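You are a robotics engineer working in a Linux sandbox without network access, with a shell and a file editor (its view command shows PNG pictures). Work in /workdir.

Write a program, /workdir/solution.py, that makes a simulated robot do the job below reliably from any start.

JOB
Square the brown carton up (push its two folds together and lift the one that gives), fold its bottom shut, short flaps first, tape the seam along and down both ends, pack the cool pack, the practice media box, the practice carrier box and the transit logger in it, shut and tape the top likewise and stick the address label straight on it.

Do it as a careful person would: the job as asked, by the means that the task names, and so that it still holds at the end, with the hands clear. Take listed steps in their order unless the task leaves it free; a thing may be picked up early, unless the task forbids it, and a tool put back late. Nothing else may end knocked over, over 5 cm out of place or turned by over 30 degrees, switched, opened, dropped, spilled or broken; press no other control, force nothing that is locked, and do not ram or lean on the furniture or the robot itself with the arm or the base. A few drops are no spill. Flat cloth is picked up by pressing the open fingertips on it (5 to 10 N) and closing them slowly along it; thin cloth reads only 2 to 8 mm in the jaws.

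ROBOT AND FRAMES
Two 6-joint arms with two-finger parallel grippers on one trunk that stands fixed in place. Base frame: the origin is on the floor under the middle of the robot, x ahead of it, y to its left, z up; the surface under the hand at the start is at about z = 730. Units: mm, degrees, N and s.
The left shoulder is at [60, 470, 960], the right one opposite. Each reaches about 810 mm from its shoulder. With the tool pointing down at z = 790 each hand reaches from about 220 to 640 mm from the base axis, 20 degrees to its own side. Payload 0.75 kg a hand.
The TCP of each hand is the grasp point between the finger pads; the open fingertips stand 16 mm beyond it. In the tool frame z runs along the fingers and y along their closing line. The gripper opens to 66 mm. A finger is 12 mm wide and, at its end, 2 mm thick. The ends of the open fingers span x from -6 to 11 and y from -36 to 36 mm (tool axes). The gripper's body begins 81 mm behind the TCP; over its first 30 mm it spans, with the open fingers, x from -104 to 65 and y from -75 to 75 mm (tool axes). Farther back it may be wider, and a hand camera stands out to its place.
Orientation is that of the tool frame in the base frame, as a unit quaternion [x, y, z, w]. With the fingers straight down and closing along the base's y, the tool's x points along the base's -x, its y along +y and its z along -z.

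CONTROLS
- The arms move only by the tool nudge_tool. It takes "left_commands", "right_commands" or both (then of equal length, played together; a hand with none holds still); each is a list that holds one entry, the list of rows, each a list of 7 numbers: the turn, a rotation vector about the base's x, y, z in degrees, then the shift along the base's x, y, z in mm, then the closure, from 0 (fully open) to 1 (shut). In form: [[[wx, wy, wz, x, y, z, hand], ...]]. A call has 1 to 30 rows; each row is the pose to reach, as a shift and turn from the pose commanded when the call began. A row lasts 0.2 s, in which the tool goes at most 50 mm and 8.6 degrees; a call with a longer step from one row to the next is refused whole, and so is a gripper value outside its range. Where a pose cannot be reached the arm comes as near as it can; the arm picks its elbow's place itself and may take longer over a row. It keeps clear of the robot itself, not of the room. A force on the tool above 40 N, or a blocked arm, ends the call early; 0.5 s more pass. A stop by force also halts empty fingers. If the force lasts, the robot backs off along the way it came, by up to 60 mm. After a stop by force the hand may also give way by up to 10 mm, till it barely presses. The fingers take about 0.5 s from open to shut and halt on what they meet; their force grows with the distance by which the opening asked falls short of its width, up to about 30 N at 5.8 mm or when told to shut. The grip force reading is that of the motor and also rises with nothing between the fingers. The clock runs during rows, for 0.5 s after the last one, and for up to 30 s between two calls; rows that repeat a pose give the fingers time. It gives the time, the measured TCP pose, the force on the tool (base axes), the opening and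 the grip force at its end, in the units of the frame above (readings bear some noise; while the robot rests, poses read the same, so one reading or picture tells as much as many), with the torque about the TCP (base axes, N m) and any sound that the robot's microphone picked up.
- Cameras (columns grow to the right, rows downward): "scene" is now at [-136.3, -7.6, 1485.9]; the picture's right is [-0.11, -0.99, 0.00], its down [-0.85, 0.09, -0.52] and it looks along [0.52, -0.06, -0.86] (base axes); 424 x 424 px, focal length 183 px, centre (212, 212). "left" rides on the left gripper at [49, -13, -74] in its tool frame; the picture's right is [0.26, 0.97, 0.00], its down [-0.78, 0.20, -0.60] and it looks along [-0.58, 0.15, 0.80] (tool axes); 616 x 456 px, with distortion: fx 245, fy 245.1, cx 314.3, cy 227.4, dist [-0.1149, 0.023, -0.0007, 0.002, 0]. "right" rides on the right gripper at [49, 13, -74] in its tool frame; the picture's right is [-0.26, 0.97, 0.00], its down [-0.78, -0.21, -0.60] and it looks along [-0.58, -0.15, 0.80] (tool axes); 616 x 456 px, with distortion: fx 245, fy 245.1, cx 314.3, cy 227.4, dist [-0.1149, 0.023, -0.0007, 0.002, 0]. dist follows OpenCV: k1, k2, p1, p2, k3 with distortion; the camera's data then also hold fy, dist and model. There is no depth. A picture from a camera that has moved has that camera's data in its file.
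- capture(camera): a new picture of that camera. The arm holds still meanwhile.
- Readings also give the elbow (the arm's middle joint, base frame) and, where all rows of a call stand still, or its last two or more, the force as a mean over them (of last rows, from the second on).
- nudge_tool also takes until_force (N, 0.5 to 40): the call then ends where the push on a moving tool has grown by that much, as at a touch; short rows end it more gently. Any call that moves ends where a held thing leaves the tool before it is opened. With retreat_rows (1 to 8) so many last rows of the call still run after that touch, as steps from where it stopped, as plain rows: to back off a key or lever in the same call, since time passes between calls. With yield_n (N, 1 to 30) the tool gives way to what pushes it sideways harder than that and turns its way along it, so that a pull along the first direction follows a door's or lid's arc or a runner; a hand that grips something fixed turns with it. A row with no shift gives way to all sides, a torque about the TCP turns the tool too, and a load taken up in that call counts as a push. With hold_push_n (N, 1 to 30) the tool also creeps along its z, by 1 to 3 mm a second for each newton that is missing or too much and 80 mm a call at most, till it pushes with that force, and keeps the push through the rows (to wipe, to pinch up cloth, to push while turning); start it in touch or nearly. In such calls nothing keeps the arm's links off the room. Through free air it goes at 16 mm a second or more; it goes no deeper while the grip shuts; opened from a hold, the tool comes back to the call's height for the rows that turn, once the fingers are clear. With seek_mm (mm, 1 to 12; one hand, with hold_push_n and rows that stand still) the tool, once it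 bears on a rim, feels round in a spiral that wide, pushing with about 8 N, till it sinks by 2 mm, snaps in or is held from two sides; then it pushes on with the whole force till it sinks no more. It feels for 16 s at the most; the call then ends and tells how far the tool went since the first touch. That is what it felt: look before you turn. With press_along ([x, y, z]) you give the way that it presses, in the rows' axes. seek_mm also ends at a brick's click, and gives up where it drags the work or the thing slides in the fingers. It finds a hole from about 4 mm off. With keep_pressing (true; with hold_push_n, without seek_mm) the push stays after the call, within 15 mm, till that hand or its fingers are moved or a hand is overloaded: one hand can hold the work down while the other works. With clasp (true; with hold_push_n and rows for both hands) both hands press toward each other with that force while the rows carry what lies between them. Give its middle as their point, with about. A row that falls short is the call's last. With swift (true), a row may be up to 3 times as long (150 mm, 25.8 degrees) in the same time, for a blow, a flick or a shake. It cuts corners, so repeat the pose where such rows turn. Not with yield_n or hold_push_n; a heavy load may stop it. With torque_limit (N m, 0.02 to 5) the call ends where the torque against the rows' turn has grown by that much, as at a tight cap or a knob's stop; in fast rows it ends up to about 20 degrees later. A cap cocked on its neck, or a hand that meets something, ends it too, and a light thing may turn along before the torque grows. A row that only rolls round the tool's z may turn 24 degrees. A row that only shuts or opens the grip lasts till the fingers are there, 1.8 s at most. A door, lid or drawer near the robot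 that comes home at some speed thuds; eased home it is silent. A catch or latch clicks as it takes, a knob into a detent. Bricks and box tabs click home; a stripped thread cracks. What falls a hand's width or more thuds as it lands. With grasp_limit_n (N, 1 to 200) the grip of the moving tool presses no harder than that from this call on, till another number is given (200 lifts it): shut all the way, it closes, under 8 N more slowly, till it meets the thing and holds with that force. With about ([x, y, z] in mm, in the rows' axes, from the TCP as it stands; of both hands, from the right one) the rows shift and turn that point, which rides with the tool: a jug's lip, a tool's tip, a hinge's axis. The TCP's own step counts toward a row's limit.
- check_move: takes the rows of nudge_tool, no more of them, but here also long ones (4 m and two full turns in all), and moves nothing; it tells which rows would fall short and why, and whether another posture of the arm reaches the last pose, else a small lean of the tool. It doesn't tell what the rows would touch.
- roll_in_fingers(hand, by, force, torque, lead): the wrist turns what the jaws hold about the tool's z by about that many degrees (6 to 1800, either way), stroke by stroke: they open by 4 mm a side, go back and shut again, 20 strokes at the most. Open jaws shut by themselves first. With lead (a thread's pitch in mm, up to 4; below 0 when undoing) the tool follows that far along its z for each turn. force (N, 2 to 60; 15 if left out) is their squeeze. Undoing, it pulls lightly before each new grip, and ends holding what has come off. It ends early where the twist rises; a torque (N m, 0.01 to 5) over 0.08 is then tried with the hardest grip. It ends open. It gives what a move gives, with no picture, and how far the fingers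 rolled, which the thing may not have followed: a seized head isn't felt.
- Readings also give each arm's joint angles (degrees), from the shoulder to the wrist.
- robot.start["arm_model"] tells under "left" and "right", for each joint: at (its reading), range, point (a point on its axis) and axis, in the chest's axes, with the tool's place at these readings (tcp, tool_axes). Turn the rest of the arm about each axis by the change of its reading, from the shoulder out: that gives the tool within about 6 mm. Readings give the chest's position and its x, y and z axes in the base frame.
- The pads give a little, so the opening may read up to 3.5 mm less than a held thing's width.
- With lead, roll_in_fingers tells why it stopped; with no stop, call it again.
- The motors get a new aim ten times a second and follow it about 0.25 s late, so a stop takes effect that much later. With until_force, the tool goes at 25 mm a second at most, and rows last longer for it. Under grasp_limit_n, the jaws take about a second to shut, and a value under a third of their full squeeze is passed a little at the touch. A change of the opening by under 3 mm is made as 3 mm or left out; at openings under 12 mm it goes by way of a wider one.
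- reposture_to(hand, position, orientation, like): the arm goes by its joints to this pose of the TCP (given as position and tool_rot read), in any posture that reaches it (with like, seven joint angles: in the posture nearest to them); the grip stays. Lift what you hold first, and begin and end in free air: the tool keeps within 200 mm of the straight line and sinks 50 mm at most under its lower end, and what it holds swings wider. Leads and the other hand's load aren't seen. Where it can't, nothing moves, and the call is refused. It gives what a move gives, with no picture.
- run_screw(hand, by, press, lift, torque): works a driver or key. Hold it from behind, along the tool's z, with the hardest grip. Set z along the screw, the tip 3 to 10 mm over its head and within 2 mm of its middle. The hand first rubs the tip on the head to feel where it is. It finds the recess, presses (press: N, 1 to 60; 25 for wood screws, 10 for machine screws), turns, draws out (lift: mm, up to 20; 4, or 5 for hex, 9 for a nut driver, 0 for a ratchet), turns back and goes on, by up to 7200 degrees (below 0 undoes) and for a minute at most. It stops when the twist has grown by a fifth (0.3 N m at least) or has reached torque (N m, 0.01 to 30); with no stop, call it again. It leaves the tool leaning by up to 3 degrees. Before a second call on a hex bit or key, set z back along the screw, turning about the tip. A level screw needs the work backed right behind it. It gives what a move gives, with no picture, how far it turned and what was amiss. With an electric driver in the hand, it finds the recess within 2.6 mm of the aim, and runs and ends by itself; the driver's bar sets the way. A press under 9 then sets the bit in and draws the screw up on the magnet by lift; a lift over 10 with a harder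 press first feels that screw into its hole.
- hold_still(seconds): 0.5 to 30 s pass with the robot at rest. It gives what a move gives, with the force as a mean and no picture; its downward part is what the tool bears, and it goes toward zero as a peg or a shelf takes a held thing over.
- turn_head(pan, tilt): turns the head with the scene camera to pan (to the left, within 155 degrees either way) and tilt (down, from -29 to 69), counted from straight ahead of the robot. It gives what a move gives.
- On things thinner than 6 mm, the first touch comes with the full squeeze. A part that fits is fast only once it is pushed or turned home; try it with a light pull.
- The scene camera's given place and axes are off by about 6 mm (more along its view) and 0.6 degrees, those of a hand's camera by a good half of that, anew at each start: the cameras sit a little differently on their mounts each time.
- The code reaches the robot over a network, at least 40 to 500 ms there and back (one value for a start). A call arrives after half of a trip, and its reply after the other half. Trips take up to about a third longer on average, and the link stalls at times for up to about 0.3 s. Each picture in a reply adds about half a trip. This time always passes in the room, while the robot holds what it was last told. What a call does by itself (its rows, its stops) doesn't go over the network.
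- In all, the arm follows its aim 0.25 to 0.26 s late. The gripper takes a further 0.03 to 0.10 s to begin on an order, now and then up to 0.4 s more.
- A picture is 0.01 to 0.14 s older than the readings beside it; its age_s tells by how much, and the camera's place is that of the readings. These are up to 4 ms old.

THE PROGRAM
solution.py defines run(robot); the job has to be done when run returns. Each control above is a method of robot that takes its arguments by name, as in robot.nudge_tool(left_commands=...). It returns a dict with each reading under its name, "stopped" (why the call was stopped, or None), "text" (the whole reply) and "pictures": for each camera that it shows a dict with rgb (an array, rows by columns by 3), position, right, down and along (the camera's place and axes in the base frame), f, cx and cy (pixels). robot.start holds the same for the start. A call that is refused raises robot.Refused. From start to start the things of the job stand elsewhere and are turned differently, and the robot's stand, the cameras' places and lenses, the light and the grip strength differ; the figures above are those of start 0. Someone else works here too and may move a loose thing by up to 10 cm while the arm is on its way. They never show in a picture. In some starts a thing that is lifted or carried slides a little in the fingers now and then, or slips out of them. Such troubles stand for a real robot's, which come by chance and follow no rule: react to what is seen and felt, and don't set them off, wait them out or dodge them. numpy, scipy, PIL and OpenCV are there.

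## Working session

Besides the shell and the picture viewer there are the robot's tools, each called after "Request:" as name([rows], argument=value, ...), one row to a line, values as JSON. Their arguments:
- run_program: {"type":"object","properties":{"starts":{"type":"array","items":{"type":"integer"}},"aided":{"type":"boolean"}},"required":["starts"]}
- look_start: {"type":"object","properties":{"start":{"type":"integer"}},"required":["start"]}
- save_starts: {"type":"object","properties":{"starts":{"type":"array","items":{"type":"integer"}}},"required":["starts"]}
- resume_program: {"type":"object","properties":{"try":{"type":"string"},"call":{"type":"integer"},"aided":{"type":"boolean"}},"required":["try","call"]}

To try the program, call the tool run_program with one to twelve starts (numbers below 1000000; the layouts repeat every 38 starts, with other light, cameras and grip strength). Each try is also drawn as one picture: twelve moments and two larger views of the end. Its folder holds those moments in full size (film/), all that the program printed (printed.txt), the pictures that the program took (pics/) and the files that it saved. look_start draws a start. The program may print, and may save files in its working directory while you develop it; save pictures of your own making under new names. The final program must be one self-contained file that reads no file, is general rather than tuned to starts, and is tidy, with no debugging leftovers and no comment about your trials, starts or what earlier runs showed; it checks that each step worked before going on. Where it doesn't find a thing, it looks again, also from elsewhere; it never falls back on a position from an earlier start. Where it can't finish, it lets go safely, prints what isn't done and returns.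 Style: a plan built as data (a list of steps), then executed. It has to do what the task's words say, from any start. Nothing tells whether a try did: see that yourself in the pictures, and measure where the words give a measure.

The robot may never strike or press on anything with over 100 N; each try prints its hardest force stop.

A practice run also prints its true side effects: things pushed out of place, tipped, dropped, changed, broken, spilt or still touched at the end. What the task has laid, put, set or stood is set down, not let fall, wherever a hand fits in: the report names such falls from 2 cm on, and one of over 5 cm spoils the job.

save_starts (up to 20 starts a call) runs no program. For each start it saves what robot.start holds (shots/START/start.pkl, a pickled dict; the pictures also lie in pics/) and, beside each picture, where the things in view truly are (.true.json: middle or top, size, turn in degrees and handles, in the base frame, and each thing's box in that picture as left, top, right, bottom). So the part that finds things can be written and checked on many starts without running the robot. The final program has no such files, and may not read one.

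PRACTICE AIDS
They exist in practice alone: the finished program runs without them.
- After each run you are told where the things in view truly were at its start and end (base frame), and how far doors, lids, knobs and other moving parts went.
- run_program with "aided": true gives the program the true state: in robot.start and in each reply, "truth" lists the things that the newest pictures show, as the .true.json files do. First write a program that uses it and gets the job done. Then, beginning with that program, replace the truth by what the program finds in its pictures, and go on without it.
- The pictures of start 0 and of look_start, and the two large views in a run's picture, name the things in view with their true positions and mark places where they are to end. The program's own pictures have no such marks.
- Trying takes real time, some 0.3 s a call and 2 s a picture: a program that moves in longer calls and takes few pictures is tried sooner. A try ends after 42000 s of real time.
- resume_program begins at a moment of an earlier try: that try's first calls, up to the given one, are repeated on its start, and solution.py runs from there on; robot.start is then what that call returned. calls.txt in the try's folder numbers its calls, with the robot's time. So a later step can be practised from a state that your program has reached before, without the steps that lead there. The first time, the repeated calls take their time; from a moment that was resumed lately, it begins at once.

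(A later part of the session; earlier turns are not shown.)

Request:
run_program(starts=[351,352,353,354,355,356,357,358,359,360,361,362], aided=true)

```text
start 351: the program ran to its end; ended at 1221 s after 755 calls; force stops 0; side effects: none; picture: runs/133_start351/film.png
truly, at the start (base frame, mm): brown carton middle [435.0, -31.0, 732.0], turned -120.0 degrees; cool pack middle [320.0, 210.0, 742.0], turned -83.0 degrees; brown carton inside top [396.0, -8.0, 808.0], turned -120.0 degrees; practice media box middle [487.0, 405.0, 749.0], turned -81.0 degrees; practice carrier box middle [431.0, 213.0, 743.0], turned -57.0 degrees; transit logger middle [633.0, 275.0, 739.0], turned -65.0 degrees; address label middle [419.0, -577.0, 806.0], turned -114.0 degrees; brown carton left bottom flap middle [379.0, 42.0, 738.0], turned to 0.0 degrees (shut 90.0, open 0.0); brown carton back bottom flap middle [283.0, -116.0, 741.0], turned to 0.0 degrees (shut 90.0, open 0.0); brown carton back wall middle [360.0, -160.0, 741.0], turned to 178.0 degrees (shut 90.0, open 0.0); brown carton front bottom flap middle [358.0, 14.0, 732.0], turned to 0.0 degrees (shut 90.0, open 0.0); brown carton back top flap middle [437.0, -205.0, 741.0], turned to 0.0 degrees (shut 90.0, open 0.0); brown carton left wall middle [453.0, 0.0, 738.0], turned to 2.0 degrees (shut 90.0, open 0.0); brown carton front top flap middle [512.0, -75.0, 732.0], turned to 0.0 degrees (shut 90.0, open 0.0); brown carton left top flap middle [526.0, -43.0, 738.0], turned to 0.0 degrees (shut 90.0, open 0.0); blue tape gun middle [473.0, -366.0, 759.0], turned 24.0 degrees
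truly, at the end (base frame, mm): brown carton middle [488.0, -89.0, 782.0], turned -68.0 degrees; address label middle [413.0, -122.0, 835.0], turned 22.0 degrees; label feeder middle [443.0, -588.0, 767.0], turned -113.0 degrees; blue tape gun middle [474.0, -365.0, 759.0], turned 25.0 degrees; brown carton right top flap middle [444.0, -186.0, 829.0], turned to 89.9 degrees (shut 90.0, open 0.0); brown carton right wall middle [458.0, -222.0, 782.0], turned to 89.9 degrees (shut 90.0, open 0.0); brown carton back top flap middle [381.0, -132.0, 833.0], turned to 90.2 degrees (shut 90.0, open 0.0); brown carton back wall middle [345.0, -146.0, 782.0], turned to 90.1 degrees (shut 90.0, open 0.0); brown carton front top flap middle [453.0, -103.0, 833.0], turned to 90.3 degrees (shut 90.0, open 0.0); brown carton left wall middle [375.0, -14.0, 782.0], turned to 89.9 degrees (shut 90.0, open 0.0); brown carton left top flap middle [389.0, -49.0, 829.0], turned to 89.9 degrees (shut 90.0, open 0.0)
truly, parts that move: brown carton left bottom flap turns from 90 (shut) to 0 (open) degrees: 0 at the start, 0 to 108.4 on the way, 89.7 at the end; brown carton back bottom flap turns from 90 (shut) to 0 (open) degrees: 0 at the start, 0 to 90.3 on the way, 90 at the end; brown carton back wall turns from 90 (shut) to 0 (open) degrees: 178 at the start, 45 to 178 on the way, 90.1 at the end; brown carton front bottom flap turns from 90 (shut) to 0 (open) degrees: 0 at the start, 0 to 90.3 on the way, 90 at the end; brown carton back top flap turns from 90 (shut) to 0 (open) degrees: 0 at the start, -31.4 to 90.3 on the way, 90.2 at the end; brown carton left wall turns from 90 (shut) to 0 (open) degrees: 2 at the start, 2 to 135 on the way, 89.9 at the end; brown carton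 front top flap turns from 90 (shut) to 0 (open) degrees: 0 at the start, -39.7 to 90.3 on the way, 90.3 at the end; brown carton left top flap turns from 90 (shut) to 0 (open) degrees: 0 at the start, 0 to 108.8 on the way, 89.9 at the end

start 352: the program ran to its end; ended at 1334 s after 744 calls; force stops 0; side effects: none; picture: runs/133_start352/film.png
truly, at the start (base frame, mm): brown carton middle [414.0, -32.0, 732.0], turned -112.0 degrees; cool pack middle [311.0, 220.0, 742.0], turned 93.0 degrees; brown carton inside top [373.0, -15.0, 808.0], turned -112.0 degrees; practice media box middle [305.0, 429.0, 749.0], turned -127.0 degrees; practice carrier box middle [411.0, 191.0, 743.0], turned -45.0 degrees; transit logger middle [585.0, 273.0, 739.0], turned -162.0 degrees; address label middle [311.0, -577.0, 806.0], turned -87.0 degrees; brown carton back bottom flap middle [275.0, -137.0, 741.0], turned to 0.0 degrees (shut 90.0, open 0.0); brown carton back wall middle [358.0, -171.0, 741.0], turned to 178.0 degrees (shut 90.0, open 0.0); brown carton front bottom flap middle [332.0, 2.0, 732.0], turned to 0.0 degrees (shut 90.0, open 0.0); brown carton left bottom flap middle [348.0, 33.0, 738.0], turned to 0.0 degrees (shut 90.0, open 0.0); brown carton left wall middle [427.0, 1.0, 738.0], turned to 2.0 degrees (shut 90.0, open 0.0); brown carton back top flap middle [440.0, -204.0, 741.0], turned to 0.0 degrees (shut 90.0, open 0.0); brown carton front top flap middle [496.0, -65.0, 732.0], turned to 0.0 degrees (shut 90.0, open 0.0); brown carton left top flap middle [506.0, -31.0, 738.0], turned to 0.0 degrees (shut 90.0, open 0.0)
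truly, at the end (base frame, mm): brown carton middle [494.0, -85.0, 782.0], turned -69.0 degrees; address label middle [406.0, -117.0, 835.0], turned 21.0 degrees; label feeder middle [336.0, -576.0, 767.0], turned -87.0 degrees; blue tape gun middle [456.0, -371.0, 759.0], turned 1.0 degrees; brown carton right top flap middle [449.0, -182.0, 829.0], turned to 89.9 degrees (shut 90.0, open 0.0); brown carton right wall middle [463.0, -217.0, 782.0], turned to 89.8 degrees (shut 90.0, open 0.0); brown carton back top flap middle [387.0, -127.0, 833.0], turned to 90.2 degrees (shut 90.0, open 0.0); brown carton back wall middle [351.0, -141.0, 782.0], turned to 90.2 degrees (shut 90.0, open 0.0); brown carton front top flap middle [459.0, -99.0, 833.0], turned to 90.2 degrees (shut 90.0, open 0.0); brown carton left wall middle [382.0, -9.0, 782.0], turned to 89.8 degrees (shut 90.0, open 0.0); brown carton left top flap middle [396.0, -44.0, 829.0], turned to 89.9 degrees (shut 90.0, open 0.0)
truly, parts that move: brown carton back bottom flap turns from 90 (shut) to 0 (open) degrees: 0 at the start, -0.3 to 90.3 on the way, 90 at the end; brown carton back wall turns from 90 (shut) to 0 (open) degrees: 178 at the start, 45 to 178 on the way, 90.2 at the end; brown carton front bottom flap turns from 90 (shut) to 0 (open) degrees: 0 at the start, 0 to 90.3 on the way, 90 at the end; brown carton left bottom flap turns from 90 (shut) to 0 (open) degrees: 0 at the start, 0 to 110 on the way, 89.7 at the end; brown carton left wall turns from 90 (shut) to 0 (open) degrees: 2 at the start, 2 to 135 on the way, 89.8 at the end; brown carton back top flap turns from 90 (shut) to 0 (open) degrees: 0 at the start, -32.7 to 90.3 on the way, 90.2 at the end; brown carton front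 top flap turns from 90 (shut) to 0 (open) degrees: 0 at the start, -39.6 to 90.3 on the way, 90.2 at the end; brown carton left top flap turns from 90 (shut) to 0 (open) degrees: 0 at the start, 0 to 109 on the way, 89.9 at the end

start 353: the program ran to its end; ended at 1388 s after 736 calls; force stops 0; side effects: none; picture: runs/133_start353/film.png
truly, at the start (base frame, mm): cool pack middle [552.0, 251.0, 742.0], turned -129.0 degrees; brown carton inside top [434.0, 50.0, 808.0], turned -100.0 degrees; practice media box middle [282.0, 371.0, 749.0], turned 99.0 degrees; practice carrier box middle [327.0, 278.0, 743.0], turned -9.0 degrees; transit logger middle [401.0, 369.0, 739.0], turned -120.0 degrees; address label middle [375.0, -485.0, 806.0], turned -90.0 degrees; brown carton back bottom flap middle [364.0, -90.0, 741.0], turned to 0.0 degrees (shut 90.0, open 0.0); brown carton front bottom flap middle [391.0, 57.0, 732.0], turned to 0.0 degrees (shut 90.0, open 0.0); brown carton back wall middle [452.0, -106.0, 741.0], turned to 178.0 degrees (shut 90.0, open 0.0); brown carton left bottom flap middle [401.0, 91.0, 738.0], turned to 0.0 degrees (shut 90.0, open 0.0); brown carton left wall middle [484.0, 76.0, 738.0], turned to 2.0 degrees (shut 90.0, open 0.0); brown carton back top flap middle [539.0, -121.0, 741.0], turned to 0.0 degrees (shut 90.0, open 0.0); brown carton front top flap middle [565.0, 26.0, 732.0], turned to 0.0 degrees (shut 90.0, open 0.0); brown carton left top flap middle [568.0, 61.0, 738.0], turned to 0.0 degrees (shut 90.0, open 0.0); blue tape gun middle [444.0, -341.0, 759.0], turned 10.0 degrees
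truly, at the end (base frame, mm): brown carton middle [492.0, -82.0, 782.0], turned -68.0 degrees; address label middle [410.0, -119.0, 835.0], turned 20.0 degrees; label feeder middle [401.0, -485.0, 767.0], turned -90.0 degrees; blue tape gun middle [449.0, -342.0, 759.0], turned 10.0 degrees; brown carton right top flap middle [449.0, -182.0, 829.0], turned to 90.0 degrees (shut 90.0, open 0.0); brown carton right wall middle [464.0, -217.0, 782.0], turned to 88.4 degrees (shut 90.0, open 0.0); brown carton back top flap middle [386.0, -130.0, 833.0], turned to 90.3 degrees (shut 90.0, open 0.0); brown carton back wall middle [351.0, -144.0, 782.0], turned to 91.6 degrees (shut 90.0, open 0.0); brown carton front top flap middle [456.0, -97.0, 833.0], turned to 90.3 degrees (shut 90.0, open 0.0); brown carton left wall middle [379.0, -10.0, 782.0], turned to 88.4 degrees (shut 90.0, open 0.0); brown carton left top flap middle [394.0, -45.0, 829.0], turned to 90.0 degrees (shut 90.0, open 0.0)
truly, parts that move: brown carton back bottom flap turns from 90 (shut) to 0 (open) degrees: 0 at the start, 0 to 90.3 on the way, 90 at the end; brown carton front bottom flap turns from 90 (shut) to 0 (open) degrees: 0 at the start, 0 to 90.3 on the way, 90 at the end; brown carton back wall turns from 90 (shut) to 0 (open) degrees: 178 at the start, 45 to 178 on the way, 91.6 at the end; brown carton left bottom flap turns from 90 (shut) to 0 (open) degrees: 0 at the start, 0 to 108.9 on the way, 89.7 at the end; brown carton left wall turns from 90 (shut) to 0 (open) degrees: 2 at the start, 2 to 135 on the way, 88.4 at the end; brown carton back top flap turns from 90 (shut) to 0 (open) degrees: 0 at the start, -32.1 to 90.3 on the way, 90.3 at the end; brown carton front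 top flap turns from 90 (shut) to 0 (open) degrees: 0 at the start, -43.5 to 90.3 on the way, 90.3 at the end; brown carton left top flap turns from 90 (shut) to 0 (open) degrees: 0 at the start, 0 to 109.3 on the way, 90 at the end

start 354: the program ran to its end; ended at 1030 s after 715 calls; force stops 0; side effects: none; picture: runs/133_start354/film.png
truly, at the start (base frame, mm): cool pack middle [350.0, 183.0, 742.0], turned 159.0 degrees; brown carton inside top [407.0, -9.0, 808.0], turned -79.0 degrees; practice media box middle [310.0, 442.0, 749.0], turned 176.0 degrees; practice carrier box middle [433.0, 270.0, 743.0], turned 9.0 degrees; transit logger middle [589.0, 255.0, 739.0], turned 14.0 degrees; address label middle [348.0, -574.0, 806.0], turned -91.0 degrees; brown carton back bottom flap middle [392.0, -164.0, 741.0], turned to 0.0 degrees (shut 90.0, open 0.0); brown carton front bottom flap middle [363.0, -17.0, 732.0], turned to 0.0 degrees (shut 90.0, open 0.0); brown carton left bottom flap middle [360.0, 18.0, 738.0], turned to 0.0 degrees (shut 90.0, open 0.0); brown carton back wall middle [479.0, -147.0, 741.0], turned to 178.0 degrees (shut 90.0, open 0.0); brown carton left wall middle [443.0, 34.0, 738.0], turned to 2.0 degrees (shut 90.0, open 0.0); brown carton back top flap middle [567.0, -130.0, 741.0], turned to 0.0 degrees (shut 90.0, open 0.0); brown carton front top flap middle [537.0, 17.0, 732.0], turned to 0.0 degrees (shut 90.0, open 0.0); brown carton left top flap middle [527.0, 51.0, 738.0], turned to 0.0 degrees (shut 90.0, open 0.0); blue tape gun middle [499.0, -357.0, 759.0], turned 18.0 degrees; carton leaflet middle [737.0, -13.0, 863.0], turned -81.0 degrees
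truly, at the end (base frame, mm): brown carton middle [490.0, -82.0, 782.0], turned -68.0 degrees; address label middle [405.0, -116.0, 835.0], turned 22.0 degrees; label feeder middle [374.0, -575.0, 767.0], turned -91.0 degrees; blue tape gun middle [499.0, -358.0, 759.0], turned 17.0 degrees; brown carton right top flap middle [447.0, -183.0, 829.0], turned to 90.0 degrees (shut 90.0, open 0.0); brown carton right wall middle [463.0, -218.0, 782.0], turned to 87.7 degrees (shut 90.0, open 0.0); brown carton back top flap middle [386.0, -132.0, 833.0], turned to 90.3 degrees (shut 90.0, open 0.0); brown carton back wall middle [351.0, -146.0, 782.0], turned to 92.3 degrees (shut 90.0, open 0.0); brown carton front top flap middle [455.0, -97.0, 833.0], turned to 90.3 degrees (shut 90.0, open 0.0); brown carton left wall middle [378.0, -11.0, 782.0], turned to 87.7 degrees (shut 90.0, open 0.0); brown carton left top flap middle [394.0, -46.0, 829.0], turned to 90.0 degrees (shut 90.0, open 0.0)
truly, parts that move: brown carton back bottom flap turns from 90 (shut) to 0 (open) degrees: 0 at the start, 0 to 90.3 on the way, 90 at the end; brown carton front bottom flap turns from 90 (shut) to 0 (open) degrees: 0 at the start, -0.4 to 90.3 on the way, 90 at the end; brown carton left bottom flap turns from 90 (shut) to 0 (open) degrees: 0 at the start, 0 to 108.8 on the way, 89.7 at the end; brown carton back wall turns from 90 (shut) to 0 (open) degrees: 178 at the start, 45 to 178 on the way, 92.3 at the end; brown carton left wall turns from 90 (shut) to 0 (open) degrees: 2 at the start, 2 to 135 on the way, 87.7 at the end; brown carton back top flap turns from 90 (shut) to 0 (open) degrees: 0 at the start, -32.5 to 90.3 on the way, 90.3 at the end; brown carton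 front top flap turns from 90 (shut) to 0 (open) degrees: 0 at the start, -42.3 to 90.3 on the way, 90.3 at the end; brown carton left top flap turns from 90 (shut) to 0 (open) degrees: 0 at the start, 0 to 109.6 on the way, 90 at the end

start 355: the program ran to its end; ended at 1049 s after 710 calls; force stops 0; side effects: none; picture: runs/133_start355/film.png
truly, at the start (base frame, mm): brown carton middle [370.0, 35.0, 732.0], turned -90.0 degrees; cool pack middle [318.0, 259.0, 742.0], turned 113.0 degrees; brown carton inside top [325.0, 35.0, 808.0], turned -90.0 degrees; practice media box middle [284.0, 453.0, 749.0], turned -33.0 degrees; practice carrier box middle [514.0, 202.0, 743.0], turned -33.0 degrees; transit logger middle [403.0, 440.0, 739.0], turned 143.0 degrees; address label middle [325.0, -485.0, 806.0], turned -90.0 degrees; brown carton back wall middle [370.0, -115.0, 741.0], turned to 178.0 degrees (shut 90.0, open 0.0); brown carton left wall middle [370.0, 70.0, 738.0], turned to 2.0 degrees (shut 90.0, open 0.0); brown carton front bottom flap middle [281.0, 35.0, 732.0], turned to 0.0 degrees (shut 90.0, open 0.0); brown carton left bottom flap middle [285.0, 70.0, 738.0], turned to 0.0 degrees (shut 90.0, open 0.0); brown carton back bottom flap middle [281.0, -115.0, 741.0], turned to 0.0 degrees (shut 90.0, open 0.0); brown carton front top flap middle [459.0, 35.0, 732.0], turned to 0.0 degrees (shut 90.0, open 0.0); brown carton left top flap middle [455.0, 70.0, 738.0], turned to 0.0 degrees (shut 90.0, open 0.0); brown carton back top flap middle [459.0, -115.0, 741.0], turned to 0.0 degrees (shut 90.0, open 0.0); blue tape gun middle [394.0, -341.0, 759.0], turned 10.0 degrees
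truly, at the end (base frame, mm): brown carton middle [489.0, -89.0, 782.0], turned -69.0 degrees; address label middle [406.0, -122.0, 835.0], turned 22.0 degrees; label feeder middle [351.0, -485.0, 767.0], turned -90.0 degrees; blue tape gun middle [398.0, -344.0, 759.0], turned 10.0 degrees; brown carton right top flap middle [444.0, -189.0, 829.0], turned to 89.9 degrees (shut 90.0, open 0.0); brown carton right wall middle [460.0, -224.0, 782.0], turned to 87.6 degrees (shut 90.0, open 0.0); brown carton back top flap middle [384.0, -137.0, 833.0], turned to 90.3 degrees (shut 90.0, open 0.0); brown carton back wall middle [349.0, -151.0, 782.0], turned to 92.4 degrees (shut 90.0, open 0.0); brown carton front top flap middle [454.0, -103.0, 833.0], turned to 90.2 degrees (shut 90.0, open 0.0); brown carton left wall middle [378.0, -16.0, 782.0], turned to 87.6 degrees (shut 90.0, open 0.0); brown carton left top flap middle [394.0, -51.0, 829.0], turned to 89.9 degrees (shut 90.0, open 0.0)
truly, parts that move: brown carton back wall turns from 90 (shut) to 0 (open) degrees: 178 at the start, 45 to 178 on the way, 92.4 at the end; brown carton left wall turns from 90 (shut) to 0 (open) degrees: 2 at the start, 2 to 135 on the way, 87.6 at the end; brown carton front bottom flap turns from 90 (shut) to 0 (open) degrees: 0 at the start, 0 to 90.3 on the way, 90 at the end; brown carton left bottom flap turns from 90 (shut) to 0 (open) degrees: 0 at the start, 0 to 108.4 on the way, 89.7 at the end; brown carton back bottom flap turns from 90 (shut) to 0 (open) degrees: 0 at the start, 0 to 90.3 on the way, 90 at the end; brown carton front top flap turns from 90 (shut) to 0 (open) degrees: 0 at the start, -41.1 to 90.3 on the way, 90.2 at the end; brown carton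 left top flap turns from 90 (shut) to 0 (open) degrees: 0 at the start, 0 to 109.3 on the way, 89.9 at the end; brown carton back top flap turns from 90 (shut) to 0 (open) degrees: 0 at the start, -30.8 to 90.3 on the way, 90.3 at the end

start 356: the program ran to its end; ended at 1098 s after 751 calls; force stops 0; side effects: none; picture: runs/133_start356/film.png
truly, at the start (base frame, mm): cool pack middle [310.0, 312.0, 742.0], turned -128.0 degrees; brown carton inside top [418.0, -85.0, 808.0], turned -86.0 degrees; practice media box middle [458.0, 332.0, 749.0], turned -142.0 degrees; practice carrier box middle [512.0, 125.0, 743.0], turned -79.0 degrees; transit logger middle [331.0, 84.0, 739.0], turned 100.0 degrees; address label middle [426.0, -641.0, 806.0], turned -54.0 degrees; brown carton back bottom flap middle [384.0, -237.0, 741.0], turned to 0.0 degrees (shut 90.0, open 0.0); brown carton back wall middle [473.0, -231.0, 741.0], turned to 178.0 degrees (shut 90.0, open 0.0); blue tape gun middle [437.0, -417.0, 759.0], turned 10.0 degrees; brown carton back top flap middle [561.0, -226.0, 741.0], turned to 0.0 degrees (shut 90.0, open 0.0); brown carton front bottom flap middle [374.0, -88.0, 732.0], turned to 0.0 degrees (shut 90.0, open 0.0); brown carton left bottom flap middle [376.0, -52.0, 738.0], turned to 0.0 degrees (shut 90.0, open 0.0); brown carton left wall middle [461.0, -47.0, 738.0], turned to 2.0 degrees (shut 90.0, open 0.0); brown carton front top flap middle [552.0, -76.0, 732.0], turned to 0.0 degrees (shut 90.0, open 0.0); brown carton left top flap middle [545.0, -41.0, 738.0], turned to 0.0 degrees (shut 90.0, open 0.0); carton leaflet middle [744.0, -208.0, 863.0], turned -88.0 degrees
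truly, at the end (base frame, mm): brown carton middle [491.0, -82.0, 782.0], turned -68.0 degrees; address label middle [409.0, -118.0, 835.0], turned 21.0 degrees; blue tape gun middle [441.0, -418.0, 759.0], turned 9.0 degrees; label feeder middle [447.0, -626.0, 767.0], turned -54.0 degrees; brown carton right top flap middle [446.0, -183.0, 829.0], turned to 89.9 degrees (shut 90.0, open 0.0); brown carton right wall middle [462.0, -218.0, 782.0], turned to 87.5 degrees (shut 90.0, open 0.0); brown carton back top flap middle [386.0, -131.0, 833.0], turned to 90.3 degrees (shut 90.0, open 0.0); brown carton back wall middle [350.0, -145.0, 782.0], turned to 92.5 degrees (shut 90.0, open 0.0); brown carton front top flap middle [455.0, -96.0, 833.0], turned to 90.2 degrees (shut 90.0, open 0.0); brown carton left wall middle [379.0, -10.0, 782.0], turned to 87.5 degrees (shut 90.0, open 0.0); brown carton left top flap middle [395.0, -45.0, 829.0], turned to 89.9 degrees (shut 90.0, open 0.0)
truly, parts that move: brown carton back bottom flap turns from 90 (shut) to 0 (open) degrees: 0 at the start, 0 to 90.3 on the way, 90 at the end; brown carton back wall turns from 90 (shut) to 0 (open) degrees: 178 at the start, 45 to 178 on the way, 92.5 at the end; brown carton back top flap turns from 90 (shut) to 0 (open) degrees: 0 at the start, -29.4 to 90.3 on the way, 90.3 at the end; brown carton front bottom flap turns from 90 (shut) to 0 (open) degrees: 0 at the start, 0 to 90.3 on the way, 90 at the end; brown carton left bottom flap turns from 90 (shut) to 0 (open) degrees: 0 at the start, 0 to 108.2 on the way, 89.7 at the end; brown carton left wall turns from 90 (shut) to 0 (open) degrees: 2 at the start, 2 to 135 on the way, 87.5 at the end; brown carton front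 top flap turns from 90 (shut) to 0 (open) degrees: 0 at the start, -43.5 to 90.3 on the way, 90.2 at the end; brown carton left top flap turns from 90 (shut) to 0 (open) degrees: 0 at the start, -0.2 to 108.8 on the way, 89.9 at the end
open the flat carton: neither fold gave

start 357: the program ran to its end; ended at 1135 s after 742 calls; force stops 0; side effects: none; picture: runs/133_start357/film.png
truly, at the start (base frame, mm): brown carton middle [470.0, -11.0, 732.0], turned -105.0 degrees; cool pack middle [563.0, 246.0, 742.0], turned 115.0 degrees; brown carton inside top [427.0, 1.0, 808.0], turned -105.0 degrees; practice media box middle [370.0, 288.0, 749.0], turned -113.0 degrees; practice carrier box middle [413.0, 179.0, 743.0], turned -146.0 degrees; transit logger middle [265.0, 219.0, 739.0], turned 67.0 degrees; address label middle [375.0, -535.0, 806.0], turned -90.0 degrees; brown carton back bottom flap middle [346.0, -133.0, 741.0], turned to 0.0 degrees (shut 90.0, open 0.0); brown carton back wall middle [432.0, -156.0, 741.0], turned to 178.0 degrees (shut 90.0, open 0.0); brown carton left bottom flap middle [397.0, 45.0, 738.0], turned to 0.0 degrees (shut 90.0, open 0.0); brown carton front bottom flap middle [385.0, 12.0, 732.0], turned to 0.0 degrees (shut 90.0, open 0.0); brown carton left wall middle [479.0, 23.0, 738.0], turned to 2.0 degrees (shut 90.0, open 0.0); brown carton back top flap middle [518.0, -178.0, 741.0], turned to 0.0 degrees (shut 90.0, open 0.0); brown carton left top flap middle [561.0, 1.0, 738.0], turned to 0.0 degrees (shut 90.0, open 0.0); brown carton front top flap middle [556.0, -34.0, 732.0], turned to 0.0 degrees (shut 90.0, open 0.0); blue tape gun middle [444.0, -391.0, 759.0], turned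 10.0 degrees
truly, at the end (base frame, mm): brown carton middle [493.0, -86.0, 782.0], turned -69.0 degrees; address label middle [407.0, -115.0, 835.0], turned 22.0 degrees; label feeder middle [401.0, -535.0, 767.0], turned -90.0 degrees; blue tape gun middle [450.0, -390.0, 759.0], turned 10.0 degrees; brown carton right top flap middle [447.0, -186.0, 829.0], turned to 90.0 degrees (shut 90.0, open 0.0); brown carton right wall middle [462.0, -221.0, 782.0], turned to 87.6 degrees (shut 90.0, open 0.0); brown carton back top flap middle [387.0, -133.0, 833.0], turned to 90.3 degrees (shut 90.0, open 0.0); brown carton back wall middle [351.0, -146.0, 782.0], turned to 92.4 degrees (shut 90.0, open 0.0); brown carton front top flap middle [457.0, -100.0, 833.0], turned to 90.2 degrees (shut 90.0, open 0.0); brown carton left wall middle [383.0, -12.0, 782.0], turned to 87.6 degrees (shut 90.0, open 0.0); brown carton left top flap middle [398.0, -47.0, 829.0], turned to 90.0 degrees (shut 90.0, open 0.0)
truly, parts that move: brown carton back bottom flap turns from 90 (shut) to 0 (open) degrees: 0 at the start, 0 to 90.3 on the way, 90 at the end; brown carton back wall turns from 90 (shut) to 0 (open) degrees: 178 at the start, 45 to 178 on the way, 92.4 at the end; brown carton left bottom flap turns from 90 (shut) to 0 (open) degrees: 0 at the start, -0.1 to 108.4 on the way, 89.7 at the end; brown carton front bottom flap turns from 90 (shut) to 0 (open) degrees: 0 at the start, 0 to 90.3 on the way, 90 at the end; brown carton left wall turns from 90 (shut) to 0 (open) degrees: 2 at the start, 2 to 135 on the way, 87.6 at the end; brown carton back top flap turns from 90 (shut) to 0 (open) degrees: 0 at the start, -31.6 to 90.3 on the way, 90.3 at the end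; brown carton left top flap turns from 90 (shut) to 0 (open) degrees: 0 at the start, 0 to 109.1 on the way, 90 at the end; brown carton front top flap turns from 90 (shut) to 0 (open) degrees: 0 at the start, -37.1 to 90.3 on the way, 90.2 at the end

start 358: the program ran to its end; ended at 1231 s after 850 calls; force stops 1, the hardest at 44 N; side effects: none; picture: runs/133_start358/film.png
truly, at the start (base frame, mm): brown carton middle [370.0, -65.0, 732.0], turned -90.0 degrees; cool pack middle [404.0, 352.0, 742.0], turned 96.0 degrees; brown carton inside top [325.0, -65.0, 808.0], turned -90.0 degrees; practice media box middle [285.0, 332.0, 749.0], turned -175.0 degrees; practice carrier box middle [471.0, 323.0, 743.0], turned -92.0 degrees; transit logger middle [493.0, 140.0, 739.0], turned 63.0 degrees; address label middle [325.0, -585.0, 806.0], turned -90.0 degrees; brown carton back bottom flap middle [281.0, -215.0, 741.0], turned to 0.0 degrees (shut 90.0, open 0.0); brown carton back wall middle [370.0, -215.0, 741.0], turned to 178.0 degrees (shut 90.0, open 0.0); brown carton front bottom flap middle [281.0, -65.0, 732.0], turned to 0.0 degrees (shut 90.0, open 0.0); brown carton left bottom flap middle [285.0, -30.0, 738.0], turned to 0.0 degrees (shut 90.0, open 0.0); brown carton left wall middle [370.0, -30.0, 738.0], turned to 2.0 degrees (shut 90.0, open 0.0); brown carton back top flap middle [459.0, -215.0, 741.0], turned to 0.0 degrees (shut 90.0, open 0.0); brown carton left top flap middle [455.0, -30.0, 738.0], turned to 0.0 degrees (shut 90.0, open 0.0); brown carton front top flap middle [459.0, -65.0, 732.0], turned to 0.0 degrees (shut 90.0, open 0.0); blue tape gun middle [394.0, -441.0, 759.0], turned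 10.0 degrees
truly, at the end (base frame, mm): brown carton middle [495.0, -91.0, 782.0], turned -68.0 degrees; address label middle [404.0, -123.0, 835.0], turned 22.0 degrees; blue tape gun middle [395.0, -440.0, 759.0], turned 10.0 degrees; label feeder middle [351.0, -585.0, 767.0], turned -90.0 degrees; brown carton right top flap middle [453.0, -188.0, 829.0], turned to 89.9 degrees (shut 90.0, open 0.0); brown carton right wall middle [467.0, -224.0, 782.0], turned to 89.7 degrees (shut 90.0, open 0.0); brown carton back top flap middle [389.0, -135.0, 833.0], turned to 90.3 degrees (shut 90.0, open 0.0); brown carton back wall middle [354.0, -150.0, 782.0], turned to 90.3 degrees (shut 90.0, open 0.0); brown carton front top flap middle [460.0, -105.0, 833.0], turned to 90.3 degrees (shut 90.0, open 0.0); brown carton left wall middle [382.0, -17.0, 782.0], turned to 89.7 degrees (shut 90.0, open 0.0); brown carton left top flap middle [396.0, -52.0, 829.0], turned to 89.9 degrees (shut 90.0, open 0.0)
truly, parts that move: brown carton back bottom flap turns from 90 (shut) to 0 (open) degrees: 0 at the start, -0.1 to 90.3 on the way, 90 at the end; brown carton back wall turns from 90 (shut) to 0 (open) degrees: 178 at the start, 45 to 178 on the way, 90.3 at the end; brown carton front bottom flap turns from 90 (shut) to 0 (open) degrees: 0 at the start, 0 to 90.3 on the way, 90 at the end; brown carton left bottom flap turns from 90 (shut) to 0 (open) degrees: 0 at the start, 0 to 108.5 on the way, 89.7 at the end; brown carton left wall turns from 90 (shut) to 0 (open) degrees: 2 at the start, 2 to 135 on the way, 89.7 at the end; brown carton back top flap turns from 90 (shut) to 0 (open) degrees: 0 at the start, -31.6 to 90.3 on the way, 90.3 at the end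; brown carton left top flap turns from 90 (shut) to 0 (open) degrees: 0 at the start, 0 to 109.4 on the way, 89.9 at the end; brown carton front top flap turns from 90 (shut) to 0 (open) degrees: 0 at the start, -40.9 to 90.3 on the way, 90.3 at the end
open the flat carton: stopped in row 4 (right hand): the force on the tool passed its limit at 44 N
tape the bottom: no tape comes off the gun

start 359: the program ran to its end; ended at 1234 s after 839 calls; force stops 0; side effects: none; picture: runs/133_start359/film.png
truly, at the start (base frame, mm): brown carton middle [389.0, -73.0, 732.0], turned -81.0 degrees; cool pack middle [428.0, 172.0, 742.0], turned 39.0 degrees; brown carton inside top [345.0, -80.0, 808.0], turned -81.0 degrees; practice media box middle [403.0, 315.0, 749.0], turned 99.0 degrees; practice carrier box middle [548.0, 163.0, 743.0], turned 98.0 degrees; transit logger middle [291.0, 179.0, 739.0], turned -119.0 degrees; address label middle [357.0, -603.0, 806.0], turned -87.0 degrees; brown carton back bottom flap middle [324.0, -235.0, 741.0], turned to 0.0 degrees (shut 90.0, open 0.0); brown carton left wall middle [383.0, -38.0, 738.0], turned to 2.0 degrees (shut 90.0, open 0.0); brown carton left bottom flap middle [299.0, -52.0, 738.0], turned to 0.0 degrees (shut 90.0, open 0.0); brown carton front bottom flap middle [301.0, -87.0, 732.0], turned to 0.0 degrees (shut 90.0, open 0.0); brown carton back wall middle [412.0, -221.0, 741.0], turned to 178.0 degrees (shut 90.0, open 0.0); brown carton left top flap middle [467.0, -25.0, 738.0], turned to 0.0 degrees (shut 90.0, open 0.0); brown carton front top flap middle [477.0, -59.0, 732.0], turned to 0.0 degrees (shut 90.0, open 0.0); brown carton back top flap middle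 [500.0, -207.0, 741.0], turned to 0.0 degrees (shut 90.0, open 0.0); blue tape gun middle [491.0, -424.0, 759.0], turned 5.0 degrees
truly, at the end (base frame, mm): brown carton middle [488.0, -83.0, 782.0], turned -68.0 degrees; address label middle [404.0, -121.0, 835.0], turned 24.0 degrees; label feeder middle [383.0, -602.0, 767.0], turned -87.0 degrees; blue tape gun middle [490.0, -427.0, 759.0], turned 5.0 degrees; brown carton right top flap middle [444.0, -183.0, 829.0], turned to 90.0 degrees (shut 90.0, open 0.0); brown carton right wall middle [460.0, -218.0, 782.0], turned to 87.5 degrees (shut 90.0, open 0.0); brown carton back top flap middle [383.0, -132.0, 833.0], turned to 90.3 degrees (shut 90.0, open 0.0); brown carton back wall middle [348.0, -146.0, 782.0], turned to 92.5 degrees (shut 90.0, open 0.0); brown carton front top flap middle [453.0, -97.0, 833.0], turned to 90.3 degrees (shut 90.0, open 0.0); brown carton left wall middle [376.0, -11.0, 782.0], turned to 87.5 degrees (shut 90.0, open 0.0); brown carton left top flap middle [392.0, -45.0, 829.0], turned to 90.0 degrees (shut 90.0, open 0.0)
truly, parts that move: brown carton back bottom flap turns from 90 (shut) to 0 (open) degrees: 0 at the start, 0 to 90.3 on the way, 90 at the end; brown carton left wall turns from 90 (shut) to 0 (open) degrees: 2 at the start, 2 to 135 on the way, 87.5 at the end; brown carton left bottom flap turns from 90 (shut) to 0 (open) degrees: 0 at the start, 0 to 108.2 on the way, 89.7 at the end; brown carton front bottom flap turns from 90 (shut) to 0 (open) degrees: 0 at the start, 0 to 90.3 on the way, 90 at the end; brown carton back wall turns from 90 (shut) to 0 (open) degrees: 178 at the start, 45 to 178 on the way, 92.5 at the end; brown carton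 left top flap turns from 90 (shut) to 0 (open) degrees: 0 at the start, 0 to 114 on the way, 90 at the end; brown carton front top flap turns from 90 (shut) to 0 (open) degrees: 0 at the start, -41.8 to 90.3 on the way, 90.3 at the end; brown carton back top flap turns from 90 (shut) to 0 (open) degrees: 0 at the start, -30.6 to 90.3 on the way, 90.3 at the end
open the flat carton: neither fold gave
pack the transit logger: stopped in row 5 (left hand): the held thing left the tool

start 360: the program ran to its end; ended at 1104 s after 696 calls; force stops 0; side effects: none; picture: runs/133_start360/film.png
truly, at the start (base frame, mm): brown carton middle [442.0, 77.0, 732.0], turned -99.0 degrees; cool pack middle [413.0, 399.0, 742.0], turned -87.0 degrees; brown carton inside top [398.0, 84.0, 808.0], turned -99.0 degrees; practice media box middle [492.0, 517.0, 749.0], turned -47.0 degrees; practice carrier box middle [490.0, 285.0, 743.0], turned 168.0 degrees; transit logger middle [301.0, 316.0, 739.0], turned -87.0 degrees; address label middle [411.0, -482.0, 806.0], turned -98.0 degrees; brown carton back bottom flap middle [332.0, -57.0, 741.0], turned to 0.0 degrees (shut 90.0, open 0.0); brown carton back wall middle [419.0, -71.0, 741.0], turned to 178.0 degrees (shut 90.0, open 0.0); brown carton front bottom flap middle [355.0, 91.0, 732.0], turned to 0.0 degrees (shut 90.0, open 0.0); brown carton back top flap middle [507.0, -84.0, 741.0], turned to 0.0 degrees (shut 90.0, open 0.0); brown carton left bottom flap middle [364.0, 125.0, 738.0], turned to 0.0 degrees (shut 90.0, open 0.0); brown carton left wall middle [448.0, 112.0, 738.0], turned to 2.0 degrees (shut 90.0, open 0.0); brown carton front top flap middle [530.0,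 64.0, 732.0], turned to 0.0 degrees (shut 90.0, open 0.0); brown carton left top flap middle [532.0, 99.0, 738.0], turned to 0.0 degrees (shut 90.0, open 0.0); blue tape gun middle [453.0, -319.0, 759.0], turned -6.0 degrees
truly, at the end (base frame, mm): brown carton middle [499.0, -82.0, 782.0], turned -68.0 degrees; address label middle [421.0, -117.0, 835.0], turned 22.0 degrees; label feeder middle [436.0, -486.0, 767.0], turned -97.0 degrees; blue tape gun middle [455.0, -318.0, 759.0], turned -6.0 degrees; brown carton right top flap middle [455.0, -181.0, 829.0], turned to 90.0 degrees (shut 90.0, open 0.0); brown carton right wall middle [470.0, -216.0, 782.0], turned to 88.8 degrees (shut 90.0, open 0.0); brown carton back top flap middle [393.0, -128.0, 833.0], turned to 90.3 degrees (shut 90.0, open 0.0); brown carton back wall middle [357.0, -142.0, 782.0], turned to 91.2 degrees (shut 90.0, open 0.0); brown carton front top flap middle [463.0, -97.0, 833.0], turned to 90.3 degrees (shut 90.0, open 0.0); brown carton left wall middle [386.0, -9.0, 782.0], turned to 88.8 degrees (shut 90.0, open 0.0); brown carton left top flap middle [401.0, -44.0, 829.0], turned to 90.0 degrees (shut 90.0, open 0.0)
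truly, parts that move: brown carton back bottom flap turns from 90 (shut) to 0 (open) degrees: 0 at the start, 0 to 90.3 on the way, 90 at the end; brown carton back wall turns from 90 (shut) to 0 (open) degrees: 178 at the start, 45 to 178 on the way, 91.2 at the end; brown carton front bottom flap turns from 90 (shut) to 0 (open) degrees: 0 at the start, 0 to 90.3 on the way, 90 at the end; brown carton back top flap turns from 90 (shut) to 0 (open) degrees: 0 at the start, -31.2 to 90.3 on the way, 90.3 at the end; brown carton left bottom flap turns from 90 (shut) to 0 (open) degrees: 0 at the start, 0 to 108.3 on the way, 89.7 at the end; brown carton left wall turns from 90 (shut) to 0 (open) degrees: 2 at the start, 2 to 135 on the way, 88.8 at the end; brown carton front top flap turns from 90 (shut) to 0 (open) degrees: 0 at the start, -41.1 to 90.3 on the way, 90.3 at the end; brown carton left top flap turns from 90 (shut) to 0 (open) degrees: 0 at the start, 0 to 108.9 on the way, 90 at the end

start 361: the program ran to its end; ended at 1296 s after 730 calls; force stops 0; side effects: none; picture: runs/133_start361/film.png
truly, at the start (base frame, mm): brown carton middle [410.0, -29.0, 732.0], turned -92.0 degrees; cool pack middle [353.0, 244.0, 742.0], turned 2.0 degrees; brown carton inside top [365.0, -27.0, 808.0], turned -92.0 degrees; practice media box middle [412.0, 423.0, 749.0], turned 166.0 degrees; practice carrier box middle [480.0, 211.0, 743.0], turned -71.0 degrees; transit logger middle [533.0, 326.0, 739.0], turned -61.0 degrees; address label middle [340.0, -570.0, 806.0], turned -88.0 degrees; brown carton left bottom flap middle [326.0, 10.0, 738.0], turned to 0.0 degrees (shut 90.0, open 0.0); brown carton left wall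 middle [411.0, 6.0, 738.0], turned to 2.0 degrees (shut 90.0, open 0.0); brown carton front bottom flap middle [321.0, -25.0, 732.0], turned to 0.0 degrees (shut 90.0, open 0.0); brown carton back bottom flap middle [315.0, -175.0, 741.0], turned to 0.0 degrees (shut 90.0, open 0.0); brown carton left top flap middle [496.0, 3.0, 738.0], turned to 0.0 degrees (shut 90.0, open 0.0); brown carton back wall middle [404.0, -178.0, 741.0], turned to 178.0 degrees (shut 90.0, open 0.0); brown carton front top flap middle [499.0, -32.0, 732.0], turned to 0.0 degrees (shut 90.0, open 0.0); brown carton back top flap middle [493.0, -182.0, 741.0], turned to 0.0 degrees (shut 90.0, open 0.0)
truly, at the end (base frame, mm): brown carton middle [488.0, -79.0, 782.0], turned -67.0 degrees; address label middle [396.0, -111.0, 835.0], turned 23.0 degrees; label feeder middle [366.0, -569.0, 767.0], turned -88.0 degrees; blue tape gun middle [428.0, -371.0, 759.0], turned 14.0 degrees; brown carton right top flap middle [446.0, -178.0, 829.0], turned to 89.9 degrees (shut 90.0, open 0.0); brown carton right wall middle [461.0, -213.0, 782.0], turned to 88.5 degrees (shut 90.0, open 0.0); brown carton back top flap middle [383.0, -127.0, 833.0], turned to 90.2 degrees (shut 90.0, open 0.0); brown carton back wall middle [348.0, -142.0, 782.0], turned to 91.5 degrees (shut 90.0, open 0.0); brown carton front top flap middle [453.0, -93.0, 833.0], turned to 90.2 degrees (shut 90.0, open 0.0); brown carton left wall middle [374.0, -7.0, 782.0], turned to 88.5 degrees (shut 90.0, open 0.0); brown carton left top flap middle [390.0, -42.0, 829.0], turned to 89.9 degrees (shut 90.0, open 0.0)
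truly, parts that move: brown carton left bottom flap turns from 90 (shut) to 0 (open) degrees: 0 at the start, 0 to 108.3 on the way, 89.7 at the end; brown carton left wall turns from 90 (shut) to 0 (open) degrees: 2 at the start, 2 to 135 on the way, 88.5 at the end; brown carton front bottom flap turns from 90 (shut) to 0 (open) degrees: 0 at the start, 0 to 90.3 on the way, 90 at the end; brown carton back bottom flap turns from 90 (shut) to 0 (open) degrees: 0 at the start, 0 to 90.3 on the way, 90 at the end; brown carton left top flap turns from 90 (shut) to 0 (open) degrees: 0 at the start, 0 to 109.7 on the way, 89.9 at the end; brown carton back wall turns from 90 (shut) to 0 (open) degrees: 178 at the start, 45 to 178 on the way, 91.5 at the end; brown carton front top flap turns from 90 (shut) to 0 (open) degrees: 0 at the start, -43.6 to 90.3 on the way, 90.2 at the end; brown carton back top flap turns from 90 (shut) to 0 (open) degrees: 0 at the start, -30.5 to 90.3 on the way, 90.2 at the end

start 362: the program ran to its end; ended at 1149 s after 752 calls; force stops 0; side effects: none; picture: runs/133_start362/film.png
truly, at the start (base frame, mm): brown carton middle [333.0, 26.0, 732.0], turned -90.0 degrees; cool pack middle [517.0, 219.0, 742.0], turned -71.0 degrees; brown carton inside top [288.0, 26.0, 808.0], turned -90.0 degrees; practice media box middle [355.0, 281.0, 749.0], turned 91.0 degrees; practice carrier box middle [247.0, 283.0, 743.0], turned -115.0 degrees; transit logger middle [337.0, 457.0, 739.0], turned -117.0 degrees; address label middle [337.0, -530.0, 806.0], turned -60.0 degrees; brown carton back wall middle [332.0, -124.0, 741.0], turned to 178.0 degrees (shut 90.0, open 0.0); brown carton back top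 flap middle [421.0, -125.0, 741.0], turned to 0.0 degrees (shut 90.0, open 0.0); brown carton left wall middle [333.0, 61.0, 738.0], turned to 2.0 degrees (shut 90.0, open 0.0); brown carton front top flap middle [422.0, 25.0, 732.0], turned to 0.0 degrees (shut 90.0, open 0.0); brown carton back bottom flap middle [243.0, -124.0, 741.0], turned to 0.0 degrees (shut 90.0, open 0.0); brown carton left top flap middle [418.0, 60.0, 738.0], turned to 0.0 degrees (shut 90.0, open 0.0); brown carton front bottom flap middle [244.0, 26.0, 732.0], turned to 0.0 degrees (shut 90.0, open 0.0); brown carton left bottom flap middle [248.0, 61.0, 738.0], turned to 0.0 degrees (shut 90.0, open 0.0); blue tape gun middle [363.0, -329.0, 759.0], turned 8.0 degrees
truly, at the end (base frame, mm): brown carton middle [494.0, -81.0, 782.0], turned -68.0 degrees; address label middle [413.0, -117.0, 835.0], turned 20.0 degrees; label feeder middle [359.0, -517.0, 767.0], turned -60.0 degrees; blue tape gun middle [369.0, -332.0, 759.0], turned 8.0 degrees; brown carton right top flap middle [450.0, -181.0, 829.0], turned to 90.0 degrees (shut 90.0, open 0.0); brown carton right wall middle [466.0, -216.0, 782.0], turned to 87.5 degrees (shut 90.0, open 0.0); brown carton back top flap middle [389.0, -130.0, 833.0], turned to 90.3 degrees (shut 90.0, open 0.0); brown carton back wall middle [354.0, -144.0, 782.0], turned to 92.5 degrees (shut 90.0, open 0.0); brown carton front top flap middle [459.0, -95.0, 833.0], turned to 90.3 degrees (shut 90.0, open 0.0); brown carton left wall middle [382.0, -9.0, 782.0], turned to 87.5 degrees (shut 90.0, open 0.0); brown carton left top flap middle [398.0, -43.0, 829.0], turned to 90.0 degrees (shut 90.0, open 0.0)
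truly, parts that move: brown carton back wall turns from 90 (shut) to 0 (open) degrees: 178 at the start, 45 to 178 on the way, 92.5 at the end; brown carton back top flap turns from 90 (shut) to 0 (open) degrees: 0 at the start, -31.6 to 90.3 on the way, 90.3 at the end; brown carton left wall turns from 90 (shut) to 0 (open) degrees: 2 at the start, 2 to 135 on the way, 87.5 at the end; brown carton front top flap turns from 90 (shut) to 0 (open) degrees: 0 at the start, -41.6 to 90.3 on the way, 90.3 at the end; brown carton back bottom flap turns from 90 (shut) to 0 (open) degrees: 0 at the start, 0 to 90.3 on the way, 90 at the end; brown carton left top flap turns from 90 (shut) to 0 (open) degrees: 0 at the start, -0.3 to 114.8 on the way, 90 at the end; brown carton front bottom flap turns from 90 (shut) to 0 (open) degrees: 0 at the start, -0.2 to 90.3 on the way, 90 at the end; brown carton left bottom flap turns from 90 (shut) to 0 (open) degrees: 0 at the start, 0 to 108.5 on the way, 89.7 at the end
```

```bash
cd /workdir; cp -r src tmp/src133; grep -B7 -A1 "STOP.*force" runs/133_start358/log.txt | cut -c1-170; echo; awk '/^== 7 /{f=1} /no tape comes/{f=0} f' runs/133_start358/log.txt | grep -E "up_the_end|down_the_end|roll:" | awk '{print $1,$4,$(NF-3),$(NF-2),$(NF-1),$NF}' | tail -24 | cut -c1-100; for r in runs/133_start*/log.txt; do grep -B1 -E "^  bare" $r | awk '/box/{printf "%s %s %s", $2,$3,$4} /bare/{printf " %s; ",$2}'; done | fold -w 200
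```

```text
45 59 s set_down:1186 l[570 366 21]e[0 1 1]g40 r[366 -471 257]e[0 0 0]  
46 60 m set_down:1188 l[570 367 7]e[0 2 1]g40 r[366 -471 257]e[0 0 0]  
47 61 m set_down:1190 l[569 366 5]e[-1 1 -1]g58 r[366 -471 257]e[0 0 0]  
48 63 m set_down:1191 l[569 367 78]e[-1 2 -3]g58 r[366 -471 257]e[0 0 0]  
49 68 t slide_flat:1341 l[11 78 85]e[2 0 0] r[8 -129 83]e[1 1 -2]  
  find flat carton [371 -62 1] T[374 -61 1 2 0]
53 70 m slide_flat:1347 l[12 81 27]e[1 3 -1] r[6 -131 27]e[-2 -1 -1]  
  STOP 54 stopped in row 4 (right hand): the force on the tool passed its limit at 44 N (the readings are from after the stop); the commanded pose is now the measured one
!! stopped in row 4 (right hand): the force on the tool passed its limit at 44 N

268 up_the_end:1847 4]g19 roller[3 -140 -46]
269 up_the_end:1848 -1]g19 roller[-2 -140 -51]
270 up_the_end:1849 -1]g19 roller[-1 -130 -51]
271 up_the_end:1851 0]g20 roller[-1 -122 -50]
272 up_the_end:1851 -3]g20 roller[-5 -118 -50]
273 up_the_end:1851 -5]g21 roller[-5 -111 -49]
274 up_the_end:1851 -6]g22 roller[-6 -104 -47]
280 up_the_end:1847 0]g19 roller[-4 -140 -50]
280 up_the_end:1848 0]g19 roller[-4 -140 -50]
281 up_the_end:1849 -1]g19 roller[-3 -129 -51]
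282 up_the_end:1851 -2]g20 roller[-5 -123 -52]
283 up_the_end:1851 -3]g20 roller[-8 -115 -50]
284 up_the_end:1851 -3]g21 roller[-9 -111 -47]
285 up_the_end:1851 -4]g22 roller[-9 -103 -45]
291 up_the_end:1847 -2]g19 roller[4 -140 -51]
291 up_the_end:1848 -2]g19 roller[4 -140 -51]
292 up_the_end:1849 -1]g19 roller[3 -130 -51]
293 up_the_end:1851 -1]g20 roller[2 -122 -51]
294 up_the_end:1851 -3]g21 roller[-1 -114 -50]
295 up_the_end:1851 -5]g21 roller[-1 -109 -49]
296 up_the_end:1851 -5]g22 roller[0 -104 -45]
[425 -111 21 []; [421 -119 22 []; [424 -110 23 []; [422 -114 21 []; [424 -115 24 []; [424 -114 23 []; [424 -115 22 []; [422 -114 22 []; [428 -112 22 []; [420 -116 22 []; [424 -113 23 []; [421 -119 21 
[]; [423 -113 22 []; [420 -119 20 []; [426 -104 23 []; [428 -114 23 []; [429 -112 20 []; [420 -115 22 []; [424 -115 21 []; [423 -115 21 []; [425 -115 23 []; [424 -117 23 []; [437 -119 29 []; [420 -117
 21 []; 
```

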